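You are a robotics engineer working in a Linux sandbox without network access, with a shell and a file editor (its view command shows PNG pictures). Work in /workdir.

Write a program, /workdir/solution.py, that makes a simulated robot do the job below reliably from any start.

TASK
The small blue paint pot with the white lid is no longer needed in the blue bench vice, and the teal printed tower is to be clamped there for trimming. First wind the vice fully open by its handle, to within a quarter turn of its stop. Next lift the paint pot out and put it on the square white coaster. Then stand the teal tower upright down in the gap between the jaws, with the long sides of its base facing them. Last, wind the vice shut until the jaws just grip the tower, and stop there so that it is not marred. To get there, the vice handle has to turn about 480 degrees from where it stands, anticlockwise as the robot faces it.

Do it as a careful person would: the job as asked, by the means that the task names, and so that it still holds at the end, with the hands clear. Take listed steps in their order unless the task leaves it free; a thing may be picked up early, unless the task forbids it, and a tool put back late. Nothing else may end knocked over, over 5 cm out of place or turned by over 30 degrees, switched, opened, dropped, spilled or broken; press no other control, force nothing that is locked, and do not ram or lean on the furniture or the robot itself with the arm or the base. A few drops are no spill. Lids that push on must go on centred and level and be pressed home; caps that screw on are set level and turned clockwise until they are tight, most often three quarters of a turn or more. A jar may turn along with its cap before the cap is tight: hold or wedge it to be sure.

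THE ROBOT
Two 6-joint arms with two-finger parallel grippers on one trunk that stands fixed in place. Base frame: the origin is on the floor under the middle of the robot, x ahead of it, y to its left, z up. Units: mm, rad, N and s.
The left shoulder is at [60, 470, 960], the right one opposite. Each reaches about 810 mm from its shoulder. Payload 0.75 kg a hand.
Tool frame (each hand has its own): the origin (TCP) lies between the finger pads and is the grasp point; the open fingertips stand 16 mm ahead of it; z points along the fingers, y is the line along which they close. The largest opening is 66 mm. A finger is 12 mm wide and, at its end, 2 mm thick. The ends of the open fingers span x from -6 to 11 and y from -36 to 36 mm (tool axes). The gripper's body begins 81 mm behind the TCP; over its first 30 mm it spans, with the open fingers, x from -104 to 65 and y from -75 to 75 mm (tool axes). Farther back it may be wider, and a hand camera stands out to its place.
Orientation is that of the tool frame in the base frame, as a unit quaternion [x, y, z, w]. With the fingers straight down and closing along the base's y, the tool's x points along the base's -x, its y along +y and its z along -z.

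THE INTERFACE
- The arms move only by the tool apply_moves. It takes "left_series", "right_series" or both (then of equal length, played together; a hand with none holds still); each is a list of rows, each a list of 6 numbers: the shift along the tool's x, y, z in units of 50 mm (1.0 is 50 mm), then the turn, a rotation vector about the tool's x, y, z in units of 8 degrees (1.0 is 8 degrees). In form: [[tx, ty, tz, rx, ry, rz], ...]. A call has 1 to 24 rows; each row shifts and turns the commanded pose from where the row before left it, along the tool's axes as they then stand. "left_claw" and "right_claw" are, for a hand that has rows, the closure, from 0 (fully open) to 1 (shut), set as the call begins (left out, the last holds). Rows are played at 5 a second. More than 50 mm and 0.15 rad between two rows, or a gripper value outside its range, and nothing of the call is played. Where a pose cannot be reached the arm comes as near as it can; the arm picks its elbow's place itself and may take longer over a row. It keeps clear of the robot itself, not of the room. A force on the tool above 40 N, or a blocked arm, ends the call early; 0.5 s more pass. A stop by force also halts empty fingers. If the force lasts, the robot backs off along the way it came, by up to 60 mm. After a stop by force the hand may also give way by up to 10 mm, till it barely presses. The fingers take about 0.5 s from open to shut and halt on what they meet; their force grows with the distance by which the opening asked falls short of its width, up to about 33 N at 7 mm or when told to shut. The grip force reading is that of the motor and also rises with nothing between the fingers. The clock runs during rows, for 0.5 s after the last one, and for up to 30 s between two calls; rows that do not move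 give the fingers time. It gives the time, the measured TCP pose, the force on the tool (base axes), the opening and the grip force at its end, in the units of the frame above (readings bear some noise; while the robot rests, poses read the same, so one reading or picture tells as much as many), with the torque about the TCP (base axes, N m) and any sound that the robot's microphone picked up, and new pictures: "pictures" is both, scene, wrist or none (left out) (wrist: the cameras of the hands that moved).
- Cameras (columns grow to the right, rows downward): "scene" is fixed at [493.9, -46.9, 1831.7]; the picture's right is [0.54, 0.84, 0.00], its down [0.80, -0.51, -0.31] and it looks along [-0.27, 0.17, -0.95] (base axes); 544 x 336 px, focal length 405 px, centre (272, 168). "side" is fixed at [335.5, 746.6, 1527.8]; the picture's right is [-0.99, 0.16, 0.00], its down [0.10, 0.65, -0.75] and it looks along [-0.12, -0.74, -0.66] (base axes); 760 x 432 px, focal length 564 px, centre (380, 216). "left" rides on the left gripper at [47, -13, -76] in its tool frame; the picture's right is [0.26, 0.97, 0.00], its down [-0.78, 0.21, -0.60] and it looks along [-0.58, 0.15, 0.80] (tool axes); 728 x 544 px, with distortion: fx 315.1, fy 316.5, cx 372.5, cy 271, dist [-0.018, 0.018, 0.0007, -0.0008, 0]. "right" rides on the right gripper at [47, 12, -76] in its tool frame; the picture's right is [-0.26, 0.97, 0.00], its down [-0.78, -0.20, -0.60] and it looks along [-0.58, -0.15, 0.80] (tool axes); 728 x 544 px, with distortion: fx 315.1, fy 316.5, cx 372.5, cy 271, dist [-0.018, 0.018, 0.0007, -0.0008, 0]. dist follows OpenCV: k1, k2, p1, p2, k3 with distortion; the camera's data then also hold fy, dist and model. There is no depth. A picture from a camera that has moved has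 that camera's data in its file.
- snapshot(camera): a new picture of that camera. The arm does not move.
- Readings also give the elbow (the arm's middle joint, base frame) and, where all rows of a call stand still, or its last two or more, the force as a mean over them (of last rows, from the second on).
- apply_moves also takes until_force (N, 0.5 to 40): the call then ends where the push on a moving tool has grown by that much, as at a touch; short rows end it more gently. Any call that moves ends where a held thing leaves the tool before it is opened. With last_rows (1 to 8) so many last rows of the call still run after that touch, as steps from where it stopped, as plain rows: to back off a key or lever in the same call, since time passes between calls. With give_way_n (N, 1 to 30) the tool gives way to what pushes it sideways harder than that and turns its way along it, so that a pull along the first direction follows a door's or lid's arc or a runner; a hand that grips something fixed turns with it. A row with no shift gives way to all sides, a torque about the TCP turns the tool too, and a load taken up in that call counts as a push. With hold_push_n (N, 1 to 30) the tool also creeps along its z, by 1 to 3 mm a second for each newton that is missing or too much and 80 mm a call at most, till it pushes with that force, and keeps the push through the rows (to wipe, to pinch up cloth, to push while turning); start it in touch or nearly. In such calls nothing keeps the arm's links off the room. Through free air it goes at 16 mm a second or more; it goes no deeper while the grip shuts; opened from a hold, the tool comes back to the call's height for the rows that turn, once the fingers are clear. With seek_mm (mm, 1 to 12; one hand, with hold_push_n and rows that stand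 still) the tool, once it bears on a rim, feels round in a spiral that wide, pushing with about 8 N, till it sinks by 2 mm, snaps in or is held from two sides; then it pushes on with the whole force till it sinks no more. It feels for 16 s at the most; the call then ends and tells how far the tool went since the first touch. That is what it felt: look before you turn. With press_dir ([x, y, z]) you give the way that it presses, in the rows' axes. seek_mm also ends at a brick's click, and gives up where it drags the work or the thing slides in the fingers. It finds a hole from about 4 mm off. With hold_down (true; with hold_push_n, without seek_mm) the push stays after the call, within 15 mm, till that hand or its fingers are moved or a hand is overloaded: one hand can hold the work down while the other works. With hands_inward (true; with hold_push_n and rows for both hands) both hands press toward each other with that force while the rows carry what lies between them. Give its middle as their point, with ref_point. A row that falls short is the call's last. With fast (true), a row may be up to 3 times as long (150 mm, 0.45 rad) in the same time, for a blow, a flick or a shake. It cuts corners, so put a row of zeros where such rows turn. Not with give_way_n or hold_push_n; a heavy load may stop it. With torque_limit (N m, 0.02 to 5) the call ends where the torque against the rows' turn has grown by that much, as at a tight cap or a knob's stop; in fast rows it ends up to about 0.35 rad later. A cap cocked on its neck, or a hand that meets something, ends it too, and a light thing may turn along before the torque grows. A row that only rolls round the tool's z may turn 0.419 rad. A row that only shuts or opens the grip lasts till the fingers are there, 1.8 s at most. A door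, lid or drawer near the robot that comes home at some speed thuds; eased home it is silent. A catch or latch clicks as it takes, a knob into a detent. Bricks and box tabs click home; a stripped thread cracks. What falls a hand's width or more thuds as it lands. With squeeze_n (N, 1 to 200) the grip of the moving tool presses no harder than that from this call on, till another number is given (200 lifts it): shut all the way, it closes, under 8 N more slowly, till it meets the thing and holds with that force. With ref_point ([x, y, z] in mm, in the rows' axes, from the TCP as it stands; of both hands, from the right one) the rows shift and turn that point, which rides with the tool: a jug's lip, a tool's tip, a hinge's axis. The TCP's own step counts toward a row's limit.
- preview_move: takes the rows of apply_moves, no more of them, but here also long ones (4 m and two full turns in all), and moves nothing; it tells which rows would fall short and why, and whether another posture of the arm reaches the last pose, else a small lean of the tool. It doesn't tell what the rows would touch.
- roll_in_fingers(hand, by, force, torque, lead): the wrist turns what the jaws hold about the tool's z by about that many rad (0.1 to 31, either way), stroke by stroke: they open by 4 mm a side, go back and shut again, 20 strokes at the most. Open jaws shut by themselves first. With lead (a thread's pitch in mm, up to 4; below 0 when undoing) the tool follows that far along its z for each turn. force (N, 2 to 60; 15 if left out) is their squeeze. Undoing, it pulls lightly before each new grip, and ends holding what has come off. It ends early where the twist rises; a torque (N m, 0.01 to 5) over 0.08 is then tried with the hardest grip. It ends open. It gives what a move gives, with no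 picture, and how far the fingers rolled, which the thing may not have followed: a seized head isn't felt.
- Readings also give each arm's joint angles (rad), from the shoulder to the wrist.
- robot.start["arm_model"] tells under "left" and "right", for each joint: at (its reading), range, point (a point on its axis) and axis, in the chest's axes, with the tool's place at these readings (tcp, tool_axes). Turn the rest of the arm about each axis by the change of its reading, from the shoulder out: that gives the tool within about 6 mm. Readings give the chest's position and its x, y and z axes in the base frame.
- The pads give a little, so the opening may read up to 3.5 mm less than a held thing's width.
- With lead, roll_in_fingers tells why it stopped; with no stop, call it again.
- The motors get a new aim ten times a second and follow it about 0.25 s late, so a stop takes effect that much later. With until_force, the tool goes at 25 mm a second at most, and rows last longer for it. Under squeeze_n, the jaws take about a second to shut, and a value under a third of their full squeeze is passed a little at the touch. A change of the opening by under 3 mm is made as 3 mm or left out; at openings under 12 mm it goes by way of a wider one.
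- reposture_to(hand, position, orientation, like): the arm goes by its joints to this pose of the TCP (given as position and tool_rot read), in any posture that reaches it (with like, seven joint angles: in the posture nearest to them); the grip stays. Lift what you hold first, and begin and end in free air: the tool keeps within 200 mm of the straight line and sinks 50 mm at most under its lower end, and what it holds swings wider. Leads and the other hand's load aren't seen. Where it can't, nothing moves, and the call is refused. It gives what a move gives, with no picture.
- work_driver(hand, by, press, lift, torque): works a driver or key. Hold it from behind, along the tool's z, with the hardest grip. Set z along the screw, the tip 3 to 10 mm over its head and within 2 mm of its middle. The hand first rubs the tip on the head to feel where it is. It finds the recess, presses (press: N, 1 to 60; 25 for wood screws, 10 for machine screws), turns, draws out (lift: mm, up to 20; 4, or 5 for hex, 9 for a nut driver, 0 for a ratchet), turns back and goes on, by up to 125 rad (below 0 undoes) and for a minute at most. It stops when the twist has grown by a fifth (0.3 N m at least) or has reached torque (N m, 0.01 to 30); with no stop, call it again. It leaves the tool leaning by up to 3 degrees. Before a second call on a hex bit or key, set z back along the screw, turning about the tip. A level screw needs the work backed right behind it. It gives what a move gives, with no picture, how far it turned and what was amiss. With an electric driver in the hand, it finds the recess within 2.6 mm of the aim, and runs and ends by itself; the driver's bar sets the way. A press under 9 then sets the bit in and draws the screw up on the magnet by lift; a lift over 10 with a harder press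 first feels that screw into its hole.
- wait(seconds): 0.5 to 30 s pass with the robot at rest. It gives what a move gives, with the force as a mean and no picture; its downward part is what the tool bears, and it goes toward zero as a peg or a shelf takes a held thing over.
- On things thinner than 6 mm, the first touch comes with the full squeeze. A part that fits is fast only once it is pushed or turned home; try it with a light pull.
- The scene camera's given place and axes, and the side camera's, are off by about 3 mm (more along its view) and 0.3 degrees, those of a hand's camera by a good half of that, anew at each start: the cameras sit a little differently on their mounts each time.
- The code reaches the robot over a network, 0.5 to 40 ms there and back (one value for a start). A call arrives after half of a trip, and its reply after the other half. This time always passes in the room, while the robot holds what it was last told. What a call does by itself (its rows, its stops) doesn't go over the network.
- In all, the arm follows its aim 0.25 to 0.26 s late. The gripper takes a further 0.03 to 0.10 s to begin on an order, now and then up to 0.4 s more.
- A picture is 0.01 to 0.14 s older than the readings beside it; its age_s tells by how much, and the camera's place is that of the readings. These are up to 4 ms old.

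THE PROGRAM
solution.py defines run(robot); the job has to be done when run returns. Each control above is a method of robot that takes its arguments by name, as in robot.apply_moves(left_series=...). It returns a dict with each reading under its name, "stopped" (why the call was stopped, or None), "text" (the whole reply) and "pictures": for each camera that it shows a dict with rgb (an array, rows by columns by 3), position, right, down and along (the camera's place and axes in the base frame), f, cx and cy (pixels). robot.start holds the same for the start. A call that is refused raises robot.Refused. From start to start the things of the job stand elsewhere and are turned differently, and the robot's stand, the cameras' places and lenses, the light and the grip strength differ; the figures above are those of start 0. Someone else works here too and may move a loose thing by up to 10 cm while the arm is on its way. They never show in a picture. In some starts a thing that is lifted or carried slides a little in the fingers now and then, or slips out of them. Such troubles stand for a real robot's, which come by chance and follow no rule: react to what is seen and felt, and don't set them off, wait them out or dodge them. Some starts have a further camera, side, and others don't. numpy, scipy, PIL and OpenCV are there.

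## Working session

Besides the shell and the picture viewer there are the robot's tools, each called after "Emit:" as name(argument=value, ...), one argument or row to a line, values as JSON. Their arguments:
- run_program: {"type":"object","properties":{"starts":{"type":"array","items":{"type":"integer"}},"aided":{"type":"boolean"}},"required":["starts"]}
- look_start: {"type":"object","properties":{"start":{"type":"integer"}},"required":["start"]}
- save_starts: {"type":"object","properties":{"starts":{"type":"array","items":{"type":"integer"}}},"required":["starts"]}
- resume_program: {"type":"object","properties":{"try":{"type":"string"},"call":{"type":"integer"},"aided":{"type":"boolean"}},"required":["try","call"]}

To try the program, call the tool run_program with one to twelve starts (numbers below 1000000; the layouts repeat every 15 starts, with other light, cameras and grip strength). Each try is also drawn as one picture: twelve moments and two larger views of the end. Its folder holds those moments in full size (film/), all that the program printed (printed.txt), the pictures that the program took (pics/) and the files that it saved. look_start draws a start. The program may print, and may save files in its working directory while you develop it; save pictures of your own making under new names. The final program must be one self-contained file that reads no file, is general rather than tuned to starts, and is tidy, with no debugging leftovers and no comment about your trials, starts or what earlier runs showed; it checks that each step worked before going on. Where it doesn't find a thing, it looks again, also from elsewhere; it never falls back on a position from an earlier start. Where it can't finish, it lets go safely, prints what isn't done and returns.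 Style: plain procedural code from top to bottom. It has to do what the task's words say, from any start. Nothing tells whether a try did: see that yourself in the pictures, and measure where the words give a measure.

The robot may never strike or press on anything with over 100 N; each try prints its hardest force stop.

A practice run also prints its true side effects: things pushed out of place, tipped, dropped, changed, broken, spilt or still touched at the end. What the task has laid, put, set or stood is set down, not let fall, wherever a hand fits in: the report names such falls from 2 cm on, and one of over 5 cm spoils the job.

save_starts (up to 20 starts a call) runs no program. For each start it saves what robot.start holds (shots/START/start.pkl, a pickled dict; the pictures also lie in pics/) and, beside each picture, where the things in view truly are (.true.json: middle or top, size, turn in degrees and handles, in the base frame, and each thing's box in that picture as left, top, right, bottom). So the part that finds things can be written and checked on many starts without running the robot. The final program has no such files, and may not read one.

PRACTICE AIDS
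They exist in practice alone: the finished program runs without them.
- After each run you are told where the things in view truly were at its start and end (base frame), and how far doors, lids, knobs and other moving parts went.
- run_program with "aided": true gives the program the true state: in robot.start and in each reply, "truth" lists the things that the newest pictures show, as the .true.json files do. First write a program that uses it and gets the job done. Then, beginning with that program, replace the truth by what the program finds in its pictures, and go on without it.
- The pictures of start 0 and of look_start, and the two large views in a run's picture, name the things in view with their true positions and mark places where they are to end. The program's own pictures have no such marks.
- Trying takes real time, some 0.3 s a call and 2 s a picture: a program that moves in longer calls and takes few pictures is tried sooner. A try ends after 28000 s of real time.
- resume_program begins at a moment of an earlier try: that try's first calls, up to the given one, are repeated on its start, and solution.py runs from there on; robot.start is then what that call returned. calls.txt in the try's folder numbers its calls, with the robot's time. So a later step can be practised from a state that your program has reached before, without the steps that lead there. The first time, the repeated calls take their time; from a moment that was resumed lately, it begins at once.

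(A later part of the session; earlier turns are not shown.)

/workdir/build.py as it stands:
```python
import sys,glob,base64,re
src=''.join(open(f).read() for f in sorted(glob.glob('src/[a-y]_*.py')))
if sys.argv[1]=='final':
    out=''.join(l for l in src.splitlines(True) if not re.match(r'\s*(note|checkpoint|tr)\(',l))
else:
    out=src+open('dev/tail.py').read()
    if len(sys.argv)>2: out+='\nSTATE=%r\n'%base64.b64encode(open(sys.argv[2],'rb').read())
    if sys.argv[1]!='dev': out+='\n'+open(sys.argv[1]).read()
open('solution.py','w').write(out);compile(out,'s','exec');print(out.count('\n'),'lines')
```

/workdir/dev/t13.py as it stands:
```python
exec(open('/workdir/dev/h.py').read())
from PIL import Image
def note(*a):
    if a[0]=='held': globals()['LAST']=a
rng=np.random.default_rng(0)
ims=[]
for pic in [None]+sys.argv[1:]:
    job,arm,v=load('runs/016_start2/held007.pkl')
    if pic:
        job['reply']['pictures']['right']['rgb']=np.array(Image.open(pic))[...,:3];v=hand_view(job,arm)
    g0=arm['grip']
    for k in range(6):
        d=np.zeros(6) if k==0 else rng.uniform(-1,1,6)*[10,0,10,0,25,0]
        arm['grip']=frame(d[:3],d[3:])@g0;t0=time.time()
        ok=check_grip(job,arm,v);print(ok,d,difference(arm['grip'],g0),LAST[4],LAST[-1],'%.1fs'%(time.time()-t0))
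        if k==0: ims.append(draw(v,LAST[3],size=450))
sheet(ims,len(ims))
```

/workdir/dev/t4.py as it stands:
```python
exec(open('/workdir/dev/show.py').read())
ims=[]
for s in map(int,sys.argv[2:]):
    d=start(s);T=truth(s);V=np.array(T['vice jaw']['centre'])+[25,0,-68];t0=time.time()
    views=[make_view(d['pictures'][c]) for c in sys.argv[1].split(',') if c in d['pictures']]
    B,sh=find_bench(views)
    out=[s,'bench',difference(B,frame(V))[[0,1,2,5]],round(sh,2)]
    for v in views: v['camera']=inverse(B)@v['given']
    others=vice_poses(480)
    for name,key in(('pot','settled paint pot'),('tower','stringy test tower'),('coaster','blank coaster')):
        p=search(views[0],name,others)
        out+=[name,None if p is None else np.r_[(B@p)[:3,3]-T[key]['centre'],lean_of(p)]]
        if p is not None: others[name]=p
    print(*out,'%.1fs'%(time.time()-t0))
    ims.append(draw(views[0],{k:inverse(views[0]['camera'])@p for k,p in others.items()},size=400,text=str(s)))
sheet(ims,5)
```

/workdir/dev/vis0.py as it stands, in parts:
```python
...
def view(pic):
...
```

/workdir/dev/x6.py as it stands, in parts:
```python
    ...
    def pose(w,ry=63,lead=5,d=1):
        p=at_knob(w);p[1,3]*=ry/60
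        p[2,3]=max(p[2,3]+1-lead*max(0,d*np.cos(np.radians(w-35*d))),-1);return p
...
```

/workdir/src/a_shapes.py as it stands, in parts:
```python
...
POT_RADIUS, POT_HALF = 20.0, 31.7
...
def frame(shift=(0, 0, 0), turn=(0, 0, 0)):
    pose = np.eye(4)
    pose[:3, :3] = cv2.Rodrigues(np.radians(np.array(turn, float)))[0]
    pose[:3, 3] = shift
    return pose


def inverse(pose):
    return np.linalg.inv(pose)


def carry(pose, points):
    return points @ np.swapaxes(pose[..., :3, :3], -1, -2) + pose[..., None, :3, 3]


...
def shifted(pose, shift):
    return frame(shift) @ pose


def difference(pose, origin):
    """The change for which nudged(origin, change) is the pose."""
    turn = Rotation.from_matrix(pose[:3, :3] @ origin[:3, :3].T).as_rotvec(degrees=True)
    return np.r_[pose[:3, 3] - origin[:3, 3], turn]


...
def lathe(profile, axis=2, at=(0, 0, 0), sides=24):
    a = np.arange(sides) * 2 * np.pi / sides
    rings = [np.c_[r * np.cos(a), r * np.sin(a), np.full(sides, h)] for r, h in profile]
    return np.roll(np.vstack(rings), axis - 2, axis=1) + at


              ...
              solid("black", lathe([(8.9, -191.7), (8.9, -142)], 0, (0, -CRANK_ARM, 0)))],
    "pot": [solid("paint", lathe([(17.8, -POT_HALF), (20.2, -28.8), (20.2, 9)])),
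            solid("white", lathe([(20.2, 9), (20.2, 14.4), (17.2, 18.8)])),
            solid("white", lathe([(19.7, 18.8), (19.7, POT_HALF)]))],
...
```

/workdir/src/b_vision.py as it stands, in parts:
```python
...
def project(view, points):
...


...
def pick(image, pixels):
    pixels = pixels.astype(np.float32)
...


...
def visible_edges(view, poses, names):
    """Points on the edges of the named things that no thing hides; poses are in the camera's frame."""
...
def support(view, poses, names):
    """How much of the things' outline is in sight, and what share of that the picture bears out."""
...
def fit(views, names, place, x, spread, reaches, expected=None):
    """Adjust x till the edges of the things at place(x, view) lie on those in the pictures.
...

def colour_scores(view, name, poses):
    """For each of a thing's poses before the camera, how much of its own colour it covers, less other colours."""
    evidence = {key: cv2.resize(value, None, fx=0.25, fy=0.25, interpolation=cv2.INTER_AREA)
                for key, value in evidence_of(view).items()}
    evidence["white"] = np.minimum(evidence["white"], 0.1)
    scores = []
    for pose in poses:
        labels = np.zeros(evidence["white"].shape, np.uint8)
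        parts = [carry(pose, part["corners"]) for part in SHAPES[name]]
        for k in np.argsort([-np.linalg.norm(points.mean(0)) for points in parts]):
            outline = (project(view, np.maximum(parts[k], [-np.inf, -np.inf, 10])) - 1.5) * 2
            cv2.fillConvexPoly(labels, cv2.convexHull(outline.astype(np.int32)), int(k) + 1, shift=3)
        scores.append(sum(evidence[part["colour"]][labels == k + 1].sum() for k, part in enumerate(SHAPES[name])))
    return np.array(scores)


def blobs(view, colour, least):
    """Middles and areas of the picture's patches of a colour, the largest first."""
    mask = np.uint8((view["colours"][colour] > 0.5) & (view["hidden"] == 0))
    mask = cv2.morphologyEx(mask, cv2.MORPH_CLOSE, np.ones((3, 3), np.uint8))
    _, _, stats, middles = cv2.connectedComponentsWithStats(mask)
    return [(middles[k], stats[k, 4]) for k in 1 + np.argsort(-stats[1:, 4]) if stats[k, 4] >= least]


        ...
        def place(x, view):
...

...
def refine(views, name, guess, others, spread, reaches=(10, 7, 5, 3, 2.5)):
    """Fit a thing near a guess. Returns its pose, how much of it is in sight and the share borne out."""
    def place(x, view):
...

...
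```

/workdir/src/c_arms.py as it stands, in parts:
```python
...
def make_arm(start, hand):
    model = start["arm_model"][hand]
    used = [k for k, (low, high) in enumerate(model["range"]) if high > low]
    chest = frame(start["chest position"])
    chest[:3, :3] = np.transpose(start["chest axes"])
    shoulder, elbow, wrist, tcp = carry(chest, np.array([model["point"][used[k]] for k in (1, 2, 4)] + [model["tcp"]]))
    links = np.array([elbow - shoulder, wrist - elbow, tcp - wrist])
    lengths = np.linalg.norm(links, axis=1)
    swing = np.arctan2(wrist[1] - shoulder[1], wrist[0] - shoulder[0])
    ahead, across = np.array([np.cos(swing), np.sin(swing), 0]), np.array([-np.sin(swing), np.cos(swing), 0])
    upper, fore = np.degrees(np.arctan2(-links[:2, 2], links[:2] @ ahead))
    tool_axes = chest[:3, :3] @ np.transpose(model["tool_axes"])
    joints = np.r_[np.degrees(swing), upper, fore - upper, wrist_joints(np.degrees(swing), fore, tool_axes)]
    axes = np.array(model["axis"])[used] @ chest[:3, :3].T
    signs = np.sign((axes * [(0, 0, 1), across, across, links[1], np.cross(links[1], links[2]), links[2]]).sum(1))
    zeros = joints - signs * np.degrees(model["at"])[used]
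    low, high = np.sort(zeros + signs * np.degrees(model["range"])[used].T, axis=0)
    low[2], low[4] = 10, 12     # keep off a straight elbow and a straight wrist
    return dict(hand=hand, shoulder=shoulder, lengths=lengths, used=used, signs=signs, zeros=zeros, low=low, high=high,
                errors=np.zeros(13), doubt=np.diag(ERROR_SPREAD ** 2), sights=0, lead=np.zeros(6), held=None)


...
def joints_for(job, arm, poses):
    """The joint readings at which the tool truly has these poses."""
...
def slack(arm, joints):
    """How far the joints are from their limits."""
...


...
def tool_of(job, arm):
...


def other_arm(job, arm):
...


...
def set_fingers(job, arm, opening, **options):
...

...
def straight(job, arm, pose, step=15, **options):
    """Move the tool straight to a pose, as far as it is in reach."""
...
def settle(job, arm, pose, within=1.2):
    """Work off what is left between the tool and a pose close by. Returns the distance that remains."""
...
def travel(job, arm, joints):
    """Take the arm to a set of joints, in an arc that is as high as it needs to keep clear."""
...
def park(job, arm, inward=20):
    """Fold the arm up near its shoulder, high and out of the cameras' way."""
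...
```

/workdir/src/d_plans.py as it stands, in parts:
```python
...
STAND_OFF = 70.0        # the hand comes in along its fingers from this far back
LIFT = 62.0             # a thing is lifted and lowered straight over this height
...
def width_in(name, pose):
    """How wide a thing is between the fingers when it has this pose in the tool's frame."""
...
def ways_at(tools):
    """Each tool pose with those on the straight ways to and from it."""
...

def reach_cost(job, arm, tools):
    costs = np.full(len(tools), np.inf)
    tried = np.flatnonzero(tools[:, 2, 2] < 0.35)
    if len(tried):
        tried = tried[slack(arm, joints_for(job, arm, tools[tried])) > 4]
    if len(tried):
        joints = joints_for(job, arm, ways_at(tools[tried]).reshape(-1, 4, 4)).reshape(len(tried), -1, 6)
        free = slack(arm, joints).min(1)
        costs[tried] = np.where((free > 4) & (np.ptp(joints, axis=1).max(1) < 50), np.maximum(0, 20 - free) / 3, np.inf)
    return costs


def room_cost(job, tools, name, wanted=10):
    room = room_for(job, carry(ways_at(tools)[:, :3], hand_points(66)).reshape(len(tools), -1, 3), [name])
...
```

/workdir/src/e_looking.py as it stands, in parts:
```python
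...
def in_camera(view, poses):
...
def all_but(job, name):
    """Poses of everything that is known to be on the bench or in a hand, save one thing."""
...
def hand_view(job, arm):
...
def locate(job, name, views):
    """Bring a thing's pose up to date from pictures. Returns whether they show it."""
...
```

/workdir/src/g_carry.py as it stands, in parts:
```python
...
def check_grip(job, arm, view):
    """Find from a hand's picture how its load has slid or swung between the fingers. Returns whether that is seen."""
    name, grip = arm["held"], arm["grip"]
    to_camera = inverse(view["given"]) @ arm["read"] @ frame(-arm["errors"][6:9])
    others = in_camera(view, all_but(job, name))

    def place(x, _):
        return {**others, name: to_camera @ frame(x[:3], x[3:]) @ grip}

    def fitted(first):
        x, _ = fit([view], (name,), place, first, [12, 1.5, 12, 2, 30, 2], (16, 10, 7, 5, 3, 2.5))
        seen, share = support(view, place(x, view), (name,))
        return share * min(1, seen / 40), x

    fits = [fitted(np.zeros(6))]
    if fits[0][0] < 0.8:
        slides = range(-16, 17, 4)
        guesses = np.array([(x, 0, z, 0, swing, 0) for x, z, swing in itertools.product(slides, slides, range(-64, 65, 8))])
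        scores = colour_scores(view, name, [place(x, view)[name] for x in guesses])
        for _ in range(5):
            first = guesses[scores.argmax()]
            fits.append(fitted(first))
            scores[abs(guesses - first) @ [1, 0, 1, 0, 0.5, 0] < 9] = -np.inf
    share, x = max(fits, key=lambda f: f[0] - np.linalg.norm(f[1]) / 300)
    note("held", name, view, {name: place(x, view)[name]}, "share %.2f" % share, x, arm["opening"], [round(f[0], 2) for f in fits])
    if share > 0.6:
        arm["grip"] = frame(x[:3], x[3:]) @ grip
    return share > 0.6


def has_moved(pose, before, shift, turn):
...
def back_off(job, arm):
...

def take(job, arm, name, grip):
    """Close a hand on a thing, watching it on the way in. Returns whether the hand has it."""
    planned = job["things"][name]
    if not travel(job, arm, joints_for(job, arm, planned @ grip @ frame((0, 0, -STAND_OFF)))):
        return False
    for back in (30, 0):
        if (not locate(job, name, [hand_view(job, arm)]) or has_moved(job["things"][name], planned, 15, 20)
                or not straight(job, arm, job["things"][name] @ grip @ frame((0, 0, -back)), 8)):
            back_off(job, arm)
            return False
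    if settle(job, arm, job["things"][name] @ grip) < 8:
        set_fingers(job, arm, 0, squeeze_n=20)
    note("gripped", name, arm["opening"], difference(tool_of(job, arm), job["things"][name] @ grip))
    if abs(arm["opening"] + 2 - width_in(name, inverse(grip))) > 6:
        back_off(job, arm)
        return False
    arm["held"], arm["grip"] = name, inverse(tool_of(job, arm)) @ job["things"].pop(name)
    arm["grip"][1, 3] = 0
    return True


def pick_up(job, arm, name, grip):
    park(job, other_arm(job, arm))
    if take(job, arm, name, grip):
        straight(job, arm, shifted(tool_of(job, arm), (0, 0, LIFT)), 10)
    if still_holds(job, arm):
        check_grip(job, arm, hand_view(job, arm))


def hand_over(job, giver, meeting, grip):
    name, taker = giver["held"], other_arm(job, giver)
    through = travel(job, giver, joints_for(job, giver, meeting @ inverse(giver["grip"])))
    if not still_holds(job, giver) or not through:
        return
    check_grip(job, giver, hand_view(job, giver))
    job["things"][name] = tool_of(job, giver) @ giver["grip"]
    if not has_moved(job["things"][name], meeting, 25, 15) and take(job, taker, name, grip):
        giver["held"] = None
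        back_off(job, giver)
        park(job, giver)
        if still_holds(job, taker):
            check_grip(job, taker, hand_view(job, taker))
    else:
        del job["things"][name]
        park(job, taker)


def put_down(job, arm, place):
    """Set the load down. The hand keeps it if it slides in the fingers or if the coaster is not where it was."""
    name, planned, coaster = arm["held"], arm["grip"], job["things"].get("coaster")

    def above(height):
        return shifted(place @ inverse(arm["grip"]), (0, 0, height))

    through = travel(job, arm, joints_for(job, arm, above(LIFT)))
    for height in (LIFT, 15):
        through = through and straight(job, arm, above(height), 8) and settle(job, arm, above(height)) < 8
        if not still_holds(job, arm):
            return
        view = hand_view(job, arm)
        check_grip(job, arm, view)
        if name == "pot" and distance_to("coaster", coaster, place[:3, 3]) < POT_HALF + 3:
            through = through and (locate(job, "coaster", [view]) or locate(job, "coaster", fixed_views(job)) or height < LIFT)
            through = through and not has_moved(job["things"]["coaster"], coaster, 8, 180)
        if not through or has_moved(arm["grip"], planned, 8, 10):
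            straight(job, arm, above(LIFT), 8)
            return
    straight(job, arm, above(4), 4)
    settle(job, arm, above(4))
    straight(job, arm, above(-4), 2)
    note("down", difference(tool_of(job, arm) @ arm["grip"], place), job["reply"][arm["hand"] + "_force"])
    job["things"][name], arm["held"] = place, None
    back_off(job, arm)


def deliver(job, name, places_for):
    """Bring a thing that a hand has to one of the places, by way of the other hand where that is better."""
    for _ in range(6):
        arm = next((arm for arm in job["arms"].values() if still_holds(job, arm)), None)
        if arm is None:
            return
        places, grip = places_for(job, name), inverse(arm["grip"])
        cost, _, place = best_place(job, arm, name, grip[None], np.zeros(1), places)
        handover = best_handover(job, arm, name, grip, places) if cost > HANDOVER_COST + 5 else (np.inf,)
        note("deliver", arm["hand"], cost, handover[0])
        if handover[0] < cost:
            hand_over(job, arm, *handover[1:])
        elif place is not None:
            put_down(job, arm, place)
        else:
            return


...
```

View /workdir/v/m.png

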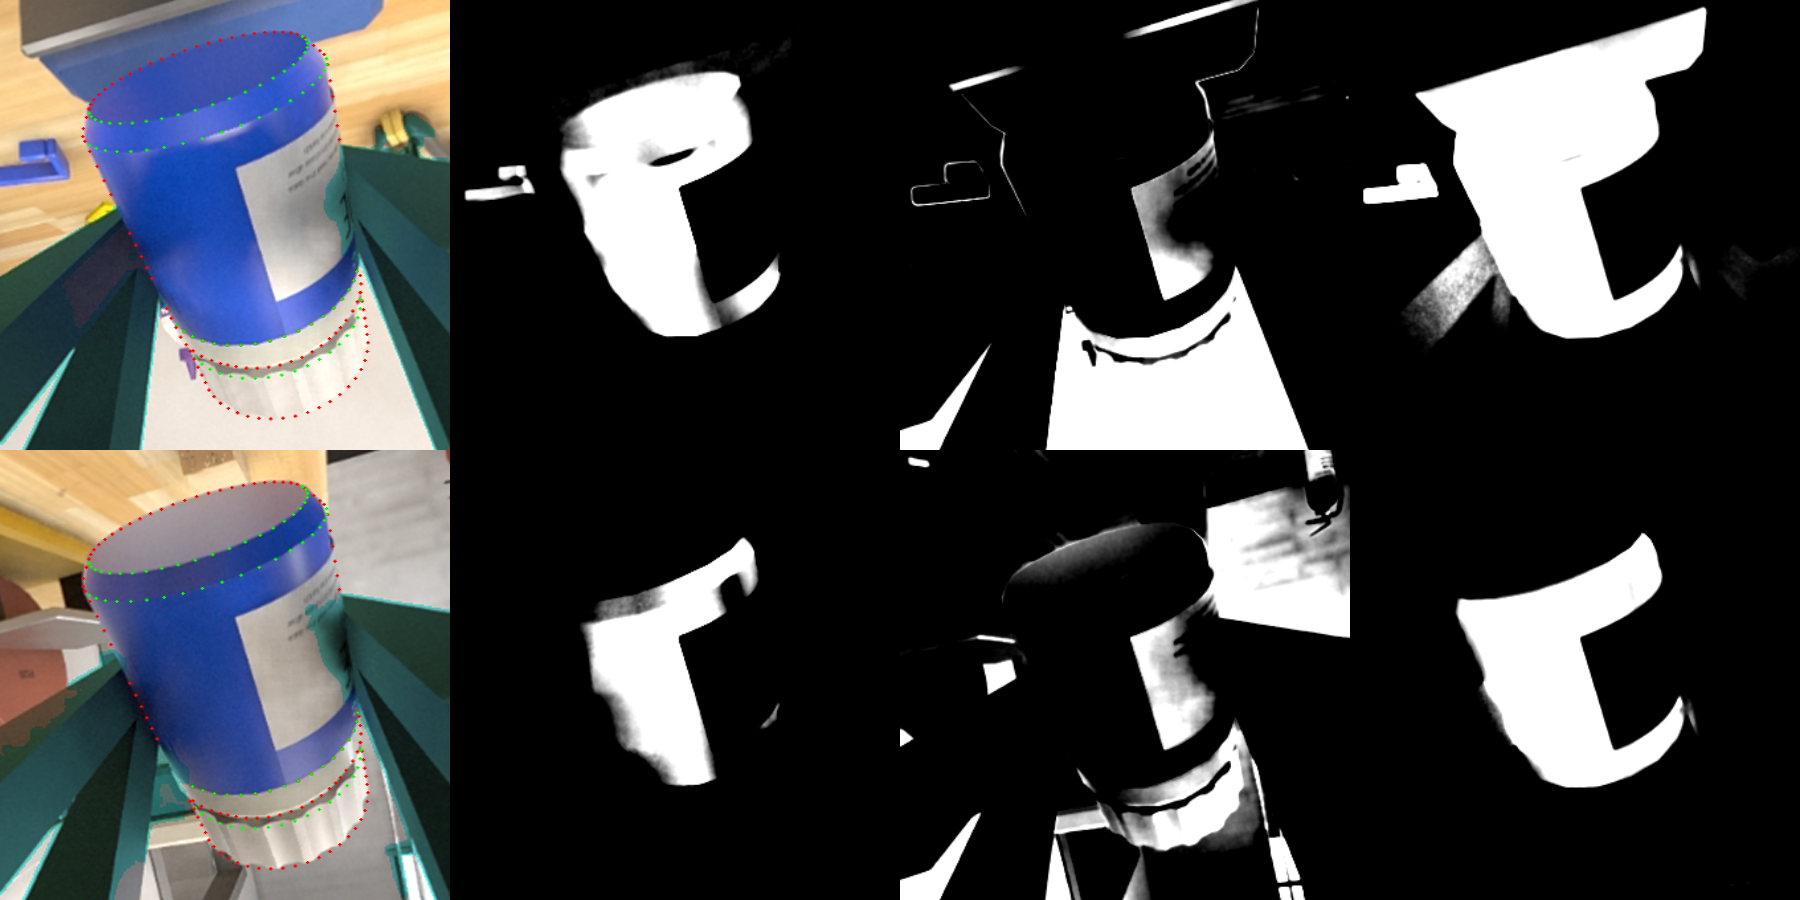

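```bash
cd /workdir && python3 - <<'EOF'
import re
p='src/b_vision.py';s=open(p).read()
a=s.index('def colour_scores');b=s.index('def blobs')
s=s[:a]+'''def outline_scores(view, name, pose, shifts):
    """For a thing at a pose before the camera, how well its edges follow the picture's after each of the shifts."""
    edges = visible_edges(dict(view, hidden=0 * view["hidden"]), {name: pose}, (name,))
    if len(edges["at"]) == 0:
        return np.zeros(len(shifts))
    points = np.maximum(carry(pose, edges["at"]) + shifts[:, None], [-np.inf, -np.inf, 10])
    pixels = project(view, points.reshape(-1, 3)).reshape(len(shifts), -1, 2)
    across, along = [np.minimum(np.linalg.norm(pick(view["tone"], pixels + step) - pick(view["tone"], pixels - step), axis=2), 0.15)
                     for step in (4 * edges["normal"], 4 * edges["normal"][:, ::-1] * [1, -1])]
    weight = edges["weight"] * (pick(view["hidden"], pixels) == 0)
    return ((across - along) * weight).sum(1) / np.sqrt(weight.sum(1) + 30)


'''+s[b:]
open(p,'w').write(s)
p='src/g_carry.py';s=open(p).read()
a=s.index('    def fitted(first):');b=s.index('    share, x = max(fits')
s=s[:a]+'''    def fitted(first):
        x, _ = fit([view], (name,), place, first, [12, 1.5, 12, 2, 30, 2], (10, 7, 5, 3, 2.5))
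        seen, share = support(view, place(x, view), (name,))
        return share * min(1, seen / 40), x

    fits = [fitted(np.zeros(6))]
    if fits[0][0] < 0.8:
        slides = np.array([(x, 0, z, 0, 0, 0) for x, z in itertools.product(np.arange(-4.5, 5, 1.5), repeat=2)])
        middles = np.array([(x, 0, z, 0, swing, 0) for x in (-10, 0, 10) for z in (-10, 0, 10) for swing in range(-60, 61, 4)])
        shifts = slides[:, :3] @ to_camera[:3, :3].T
        scores = np.concatenate([outline_scores(view, name, place(x, view)[name], shifts) for x in middles])
        guesses = (middles[:, None] + slides).reshape(-1, 6)
        for _ in range(8):
            first = guesses[scores.argmax()]
            fits.append(fitted(first))
            scores[abs(guesses - first) @ [1, 0, 1, 0, 0.5, 0] < 7] = -np.inf
'''+s[b:]
open(p,'w').write(s)
p='src/a_shapes.py';s=open(p).read()
s=s.replace("lathe([(17.8, -POT_HALF), (20.2, -28.8), (20.2, 9)])","lathe([(17.6, -POT_HALF), (19.9, -28.8), (19.9, 9)])").replace("lathe([(20.2, 9), (20.2, 14.4), (17.2, 18.8)])","lathe([(19.9, 9), (19.9, 14.4), (17.2, 18.8)])")
open(p,'w').write(s)
EOF
sed -i 's/print(ok,d,difference(arm\[.grip.\],g0),LAST\[4\],LAST\[-1\]/print(ok,d[[0,2,4]],difference(arm["grip"],g0),LAST[4],np.array(LAST[-1])/' dev/t13.py; python3 dev/t13.py runs/014_start2/pics/073_right.png runs/014_start2/pics/077_right.png
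```

```text
True [0. 0. 0.] [-0.42 -0.83 -0.74  0.01  0.14 -0.39] share 0.81 [0.81] 0.0s
True [ 2.74 -9.18 15.66] [-0.41 -0.84 -0.75 -0.13  0.18 -0.35] share 0.81 [0.66 0.72 0.62 0.8  0.81 0.81 0.55 0.47 0.58] 0.6s
True [ 2.13  0.87 15.79] [-0.42 -0.83 -0.74  0.06  0.13 -0.41] share 0.81 [0.19 0.72 0.64 0.81 0.81 0.81 0.58 0.49 0.54] 0.6s
True [ 7.15  4.59 18.16] [-0.42 -0.85 -0.73  0.21  0.12 -0.42] share 0.81 [0.09 0.74 0.81 0.64 0.5  0.38 0.57 0.43 0.81] 0.6s
True [-4.01 -9.43  8.53] [-0.41 -0.83 -0.76 -0.24  0.2  -0.31] share 0.84 [0.05 0.72 0.81 0.52 0.57 0.52 0.84 0.59 0.42] 0.6s
True [2.31 9.94 9.28] [-0.42 -0.85 -0.74  0.27  0.12 -0.42] share 0.81 [0.22 0.67 0.81 0.73 0.56 0.81 0.57 0.34 0.62] 0.6s
True [0. 0. 0.] [  6.2   -1.16  -1.     0.09 -17.86  -0.25] share 0.71 [0.16 0.7  0.39 0.39 0.39 0.71 0.71 0.26 0.69] 0.6s
True [ 3.77 -7.3   1.27] [  6.15  -1.16  -0.96  -0.1  -17.93  -0.26] share 0.70 [0.23 0.69 0.37 0.38 0.69 0.51 0.46 0.7  0.47] 0.6s
True [-0.28  8.68  3.58] [  6.17  -1.17  -0.97   0.35 -17.9   -0.32] share 0.71 [0.25 0.7  0.46 0.71 0.7  0.23 0.34 0.71 0.29] 0.6s
True [  1.89  -2.17 -13.64] [  6.16  -1.17  -0.97   0.04 -17.92  -0.26] share 0.70 [0.25 0.7  0.46 0.32 0.39 0.69 0.69 0.33 0.31] 0.6s
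True [-8.32  5.74 18.82] [  6.17  -1.17  -0.97   0.07 -17.9   -0.25] share 0.70 [0.26 0.37 0.7  0.69 0.35 0.32 0.34 0.21 0.32] 0.6s
True [ -3.28  -0.99 -13.47] [  6.17  -1.16  -0.97   0.05 -17.91  -0.27] share 0.71 [0.13 0.7  0.39 0.39 0.71 0.69 0.7  0.38 0.25] 0.6s
True [0. 0. 0.] [  6.26  -1.01  -0.86   0.01 -17.73  -0.31] share 0.80 [0.37 0.8  0.8  0.2  0.2  0.39 0.2  0.25 0.16] 0.6s
True [ -1.91  -8.18 -10.07] [  6.25  -1.02  -0.88  -0.28 -17.73  -0.23] share 0.79 [0.16 0.78 0.21 0.79 0.79 0.26 0.54 0.18 0.2 ] 0.6s
True [-6.01 -2.7   6.46] [  6.25  -1.01  -0.87  -0.17 -17.72  -0.25] share 0.79 [0.37 0.79 0.79 0.18 0.15 0.32 0.14 0.21 0.51] 0.6s
True [-1.19 -0.    6.01] [  6.25  -1.01  -0.86  -0.   -17.72  -0.31] share 0.80 [0.2  0.79 0.8  0.8  0.24 0.19 0.23 0.53 0.33] 0.7s
True [8.98 5.15 1.47] [  6.26  -1.01  -0.85   0.24 -17.72  -0.37] share 0.82 [0.33 0.8  0.82 0.52 0.2  0.77 0.58 0.33 0.49] 0.7s
True [ -1.71   4.22 -19.25] [  6.25  -1.01  -0.85   0.15 -17.73  -0.33] share 0.80 [0.19 0.8  0.8  0.58 0.52 0.35 0.18 0.29 0.8 ] 0.7s
```

```bash
cd /workdir && python3 - <<'EOF'
p='src/g_carry.py';s=open(p).read()
a=s.index('def take(job');b=s.index('def pick_up')
s=s[:a]+'''def take(job, arm, name, grip, offered=False):
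    """Close a hand on a thing, watching it on the way in. Returns whether the hand has it.

    A thing that the other hand offers, and has seen, can only be a little off its known pose.
    """
    planned = job["things"][name]
    if not travel(job, arm, joints_for(job, arm, planned @ grip @ frame((0, 0, -STAND_OFF)))):
        return False
    for back in (30, 0):
        view = hand_view(job, arm)
        if offered:
            job["things"][name] = refine([view], name, job["things"][name], all_but(job, name), [3, 3, 2, 2, 2, 0.01])[0]
            note(name, "offered", view, in_camera(view, {name: job["things"][name]}), difference(job["things"][name], planned))
        if (not (offered or locate(job, name, [view])) or has_moved(job["things"][name], planned, 15, 20)
                or not straight(job, arm, job["things"][name] @ grip @ frame((0, 0, -back)), 8)):
            back_off(job, arm)
            return False
    if settle(job, arm, job["things"][name] @ grip) < 8:
        set_fingers(job, arm, 0, squeeze_n=20)
    note("gripped", name, arm["opening"], difference(tool_of(job, arm), job["things"][name] @ grip))
    if abs(arm["opening"] + 2 - width_in(name, inverse(grip))) > 6:
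        back_off(job, arm)
        return False
    arm["held"], arm["grip"] = name, inverse(tool_of(job, arm)) @ job["things"].pop(name)
    arm["grip"][1, 3] = 0
    return True


'''+s[b:]
s=s.replace('''    park(job, other_arm(job, arm))
    if take(job, arm, name, grip):
        straight(job, arm, shifted(tool_of(job, arm), (0, 0, LIFT)), 10)
''','''    park(job, other_arm(job, arm))
    arm["tried"].append(job["things"][name] @ grip)
    if take(job, arm, name, grip):
        straight(job, arm, shifted(tool_of(job, arm), (0, 0, LIFT)), 10)
''')
s=s.replace('''    name, taker = giver["held"], other_arm(job, giver)
    through =''','''    name, taker = giver["held"], other_arm(job, giver)
    taker["tried"].append(meeting @ grip)
    through =''')
s=s.replace('''    check_grip(job, giver, hand_view(job, giver))
    job["things"][name] = tool_of(job, giver) @ giver["grip"]
    if not has_moved(job["things"][name], meeting, 25, 15) and take(job, taker, name, grip):''','''    seen = check_grip(job, giver, hand_view(job, giver))
    job["things"][name] = tool_of(job, giver) @ giver["grip"]
    if not has_moved(job["things"][name], meeting, 25, 15) and take(job, taker, name, grip, seen):''')
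s=s.replace('''    through = travel(job, arm, joints_for(job, arm, above(LIFT)))
''','''    arm["tried"].append(above(0))
    through = travel(job, arm, joints_for(job, arm, above(LIFT)))
''')
s=s.replace("    for _ in range(6):\n        arm = next(","    for _ in range(8):\n        arm = next(")
open(p,'w').write(s)
p='src/d_plans.py';s=open(p).read()
s=s.replace('''def reach_cost(job, arm, tools):
''','''def reach_cost(job, arm, tools):
    """What it costs an arm to work at each tool pose; one that it has been to before costs more, so a retry differs."""
''')
s=s.replace('''np.maximum(0, 20 - free) / 3, np.inf)
    return costs
''','''np.maximum(0, 20 - free) / 3, np.inf)
    for before in arm["tried"]:
        costs += 1.5 * (np.linalg.norm(tools[:, :3, 3] - before[:3, 3], axis=1) < 30) * (tools[:, :3, 2] @ before[:3, 2] > 0.96)
    return costs
''')
s=s.replace("tried = np.flatnonzero(tools[:, 2, 2] < 0.35)\n    if len(tried):\n        tried = tried[slack(arm, joints_for(job, arm, tools[tried])) > 4]\n    if len(tried):\n        joints = joints_for(job, arm, ways_at(tools[tried]).reshape(-1, 4, 4)).reshape(len(tried), -1, 6)",
"usable = np.flatnonzero(tools[:, 2, 2] < 0.35)\n    if len(usable):\n        usable = usable[slack(arm, joints_for(job, arm, tools[usable])) > 4]\n    if len(usable):\n        joints = joints_for(job, arm, ways_at(tools[usable]).reshape(-1, 4, 4)).reshape(len(usable), -1, 6)")
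s=s.replace("costs[tried] = np.where","costs[usable] = np.where")
open(p,'w').write(s)
p='src/c_arms.py';s=open(p).read()
s=s.replace("lead=np.zeros(6), held=None)","lead=np.zeros(6), held=None, tried=[])")
open(p,'w').write(s)
EOF
python3 dev/t4.py scene,side 0 1 2 3 4 5 6 7 8 9 10 11 12 13 14 | cut -c1-220; python3 dev/t4.py scene 0 1 2 3 4 5 6 7 8 9 10 11 12 13 14 | cut -c1-220; python3 build.py dev
```

```text
0 bench [3.51 1.31 2.31 0.08] 0.83 pot [ 4.16  0.65  1.38 70.34] tower [3.82 2.59 2.25 0.22] coaster [4.13 3.51 5.49 0.03] 2.9s
1 bench [ 2.76 -1.92 -2.21  0.04] 0.85 pot [ 0.55 -1.48 -2.78 72.24] tower [-0.22  0.14 -2.22  0.15] coaster [ 0.75 -1.49  0.86  0.03] 2.4s
2 bench [-8.44 -2.7  -7.64 -0.1 ] 0.59 pot [ 7.05 -1.12 -7.73 70.53] tower None coaster [ 7.67 -0.58 -4.39  0.04] 2.7s
3 bench [-4.51  0.31 -9.29  0.2 ] 0.55 pot [ 28.26   3.01 -24.54  25.04] tower [ 0.24 -1.2  -9.29  0.03] coaster [ 3.56  2.95 -6.06  0.1 ] 2.6s
4 bench [ 0.66  3.89 -1.08  0.07] 0.8 pot [-1.29  3.82 -2.49 71.63] tower None coaster [-1.38  5.65  1.93  0.03] 2.4s
5 bench [ 29.88  -4.09 -43.23  -0.6 ] 0.4 pot [ 30.72  -0.45 -43.55  72.57] tower [ 28.75 -10.49 -43.25   0.04] coaster [ 28.52   6.8  -40.2    0.05] 3.2s
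6 bench [ 2.97  1.19 -2.    0.05] 0.87 pot [ 2.98  2.28 -2.3  71.77] tower [ 3.21  0.03 -2.04  0.07] coaster [1.8  2.91 1.38 0.06] 2.6s
7 bench [ 3.57 -2.42  0.26 -0.37] 0.87 pot [ 1.79  0.04  0.05 71.95] tower None coaster [1.86 1.56 3.5  0.01] 2.9s
8 bench [ 3.83 -3.49  0.35 -0.22] 0.79 pot [ 3.51 -5.37  0.35 72.24] tower [ 4.32 -6.23  0.27  0.11] coaster [ 3.81 -5.12  3.75  0.01] 2.5s
9 bench [ 4.68  0.6  -2.   -0.15] 0.8 pot [ 1.41  1.38 -2.76 70.96] tower [-0.09  1.75 -1.99  0.07] coaster [1.18 1.83 1.08 0.02] 2.5s
10 bench [-0.46 -1.35 -4.42 -0.17] 0.52 pot [ 39.72   9.64 -20.92  24.71] tower [ 7.17  0.21 -4.42  0.02] coaster [ 9.01  2.4  -1.39  0.02] 2.7s
11 bench [ 0.85  2.48 -2.88  0.15] 0.82 pot [-2.82 -0.03 -3.86 70.31] tower [-3.71  1.2  -2.9   0.01] coaster [-3.96  1.96  0.18  0.03] 2.4s
12 bench [ 3.35 -1.34  1.31  0.06] 0.85 pot [ 2.56 -3.22  1.37 73.1 ] tower [ 2.85 -3.05  1.22  0.1 ] coaster [ 2.46 -3.47  4.33  0.02] 2.6s
13 bench [-3.66 -3.33 -3.18 -0.12] 0.85 pot [-6.43 -4.04 -4.44 72.05] tower None coaster [-8.07 -3.12 -0.13  0.03] 2.5s
14 bench [  0.22   3.65 -19.96  -0.1 ] 0.53 pot [ -2.58   3.04 -19.95  71.5 ] tower [ -4.8   -1.89 -19.97   0.06] coaster [ -4.73   6.52 -16.7    0.07] 2.5s
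0 bench [5.32 2.75 3.19 0.19] 0.88 pot [ 4.19  0.59  2.34 70.53] tower [4.01 4.48 3.16 0.22] coaster [4.14 3.23 6.36 0.03] 1.7s
1 bench [ 2.32 -1.63 -6.9   0.28] 0.83 pot [ 1.15 -1.32 -7.36 71.95] tower [-0.25 -1.04 -6.91  0.04] coaster [ 1.39 -0.56 -3.79  0.03] 0.8s
2 bench [ 8.74 -1.99 -8.38  0.17] 0.8 pot [ 7.15 -0.93 -8.64 70.53] tower None coaster [ 7.74 -0.45 -5.12  0.04] 0.9s
3 bench [ 3.08 -0.65 -7.67 -0.22] 0.79 pot [ 26.58   0.86 -23.46  24.78] tower [-0.44 -1.   -7.66  0.02] coaster [ 2.73  2.53 -4.53  0.07] 1.1s
4 bench [-1.32  7.34 -9.56 -0.14] 0.84 pot [ -2.03   6.15 -10.97  71.23] tower None coaster [-1.87  9.32 -6.55  0.02] 1.0s
5 bench [10.51 -1.08 -9.48 -0.34] 0.8 pot [ 10.57  -1.12 -10.52  72.78] tower [ 9.04 -3.47 -9.62  0.15] coaster [10.35  0.92 -6.23  0.04] 1.6s
6 bench [4.17 1.53 1.96 0.16] 0.84 pot [ 2.91  2.1   1.75 71.42] tower [2.88 0.77 1.93 0.07] coaster [1.45 2.42 5.33 0.06] 1.2s
7 bench [ 2.33 -1.1  -5.51 -0.13] 0.84 pot [ 1.34 -1.72 -5.76 71.44] tower None coaster [ 1.82  1.65 -2.29  0.01] 1.5s
8 bench [ 4.77 -5.55 -1.04 -0.37] 0.7 pot [ 3.57 -5.81 -1.04 72.17] tower [ 4.27 -6.71 -1.07  0.11] coaster [ 3.79 -5.25  2.37  0.02] 1.3s
9 bench [  5.23   1.86 -25.03  -0.21] 0.79 pot [  3.44   2.2  -25.6   69.9 ] tower [  1.81  -0.78 -24.99   0.02] coaster [  3.5    5.15 -21.85   0.04] 0.7s
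10 bench [ 308.92 -470.14 -159.38   50.25] 0.26 pot None tower [  46.92    4.46 -159.38    0.03] coaster None 0.6s
11 bench [ -1.84   2.94 -15.32   0.5 ] 0.79 pot [ -2.37   2.05 -16.37  69.83] tower [ -3.35   1.11 -15.34   0.01] coaster [ -3.25   5.09 -12.17   0.02] 0.7s
12 bench [ 2.9  -3.13  1.31  0.03] 0.81 pot [ 2.56 -3.22  1.37 73.11] tower [ 2.86 -3.08  1.22  0.11] coaster [ 2.46 -3.47  4.32  0.02] 0.9s
13 bench [-10.05  -0.56 -20.99   0.09] 0.86 pot [-10.97  -1.56 -22.31  71.45] tower None coaster [-11.38   1.76 -17.79   0.08] 1.1s
14 bench [-3.53  0.91 -3.64 -0.04] 0.81 pot [-4.61  2.12 -3.95 72.34] tower [-6.98  0.29 -3.68  0.05] coaster [-5.65  3.22 -0.34  0.06] 1.1s
1494 lines
```

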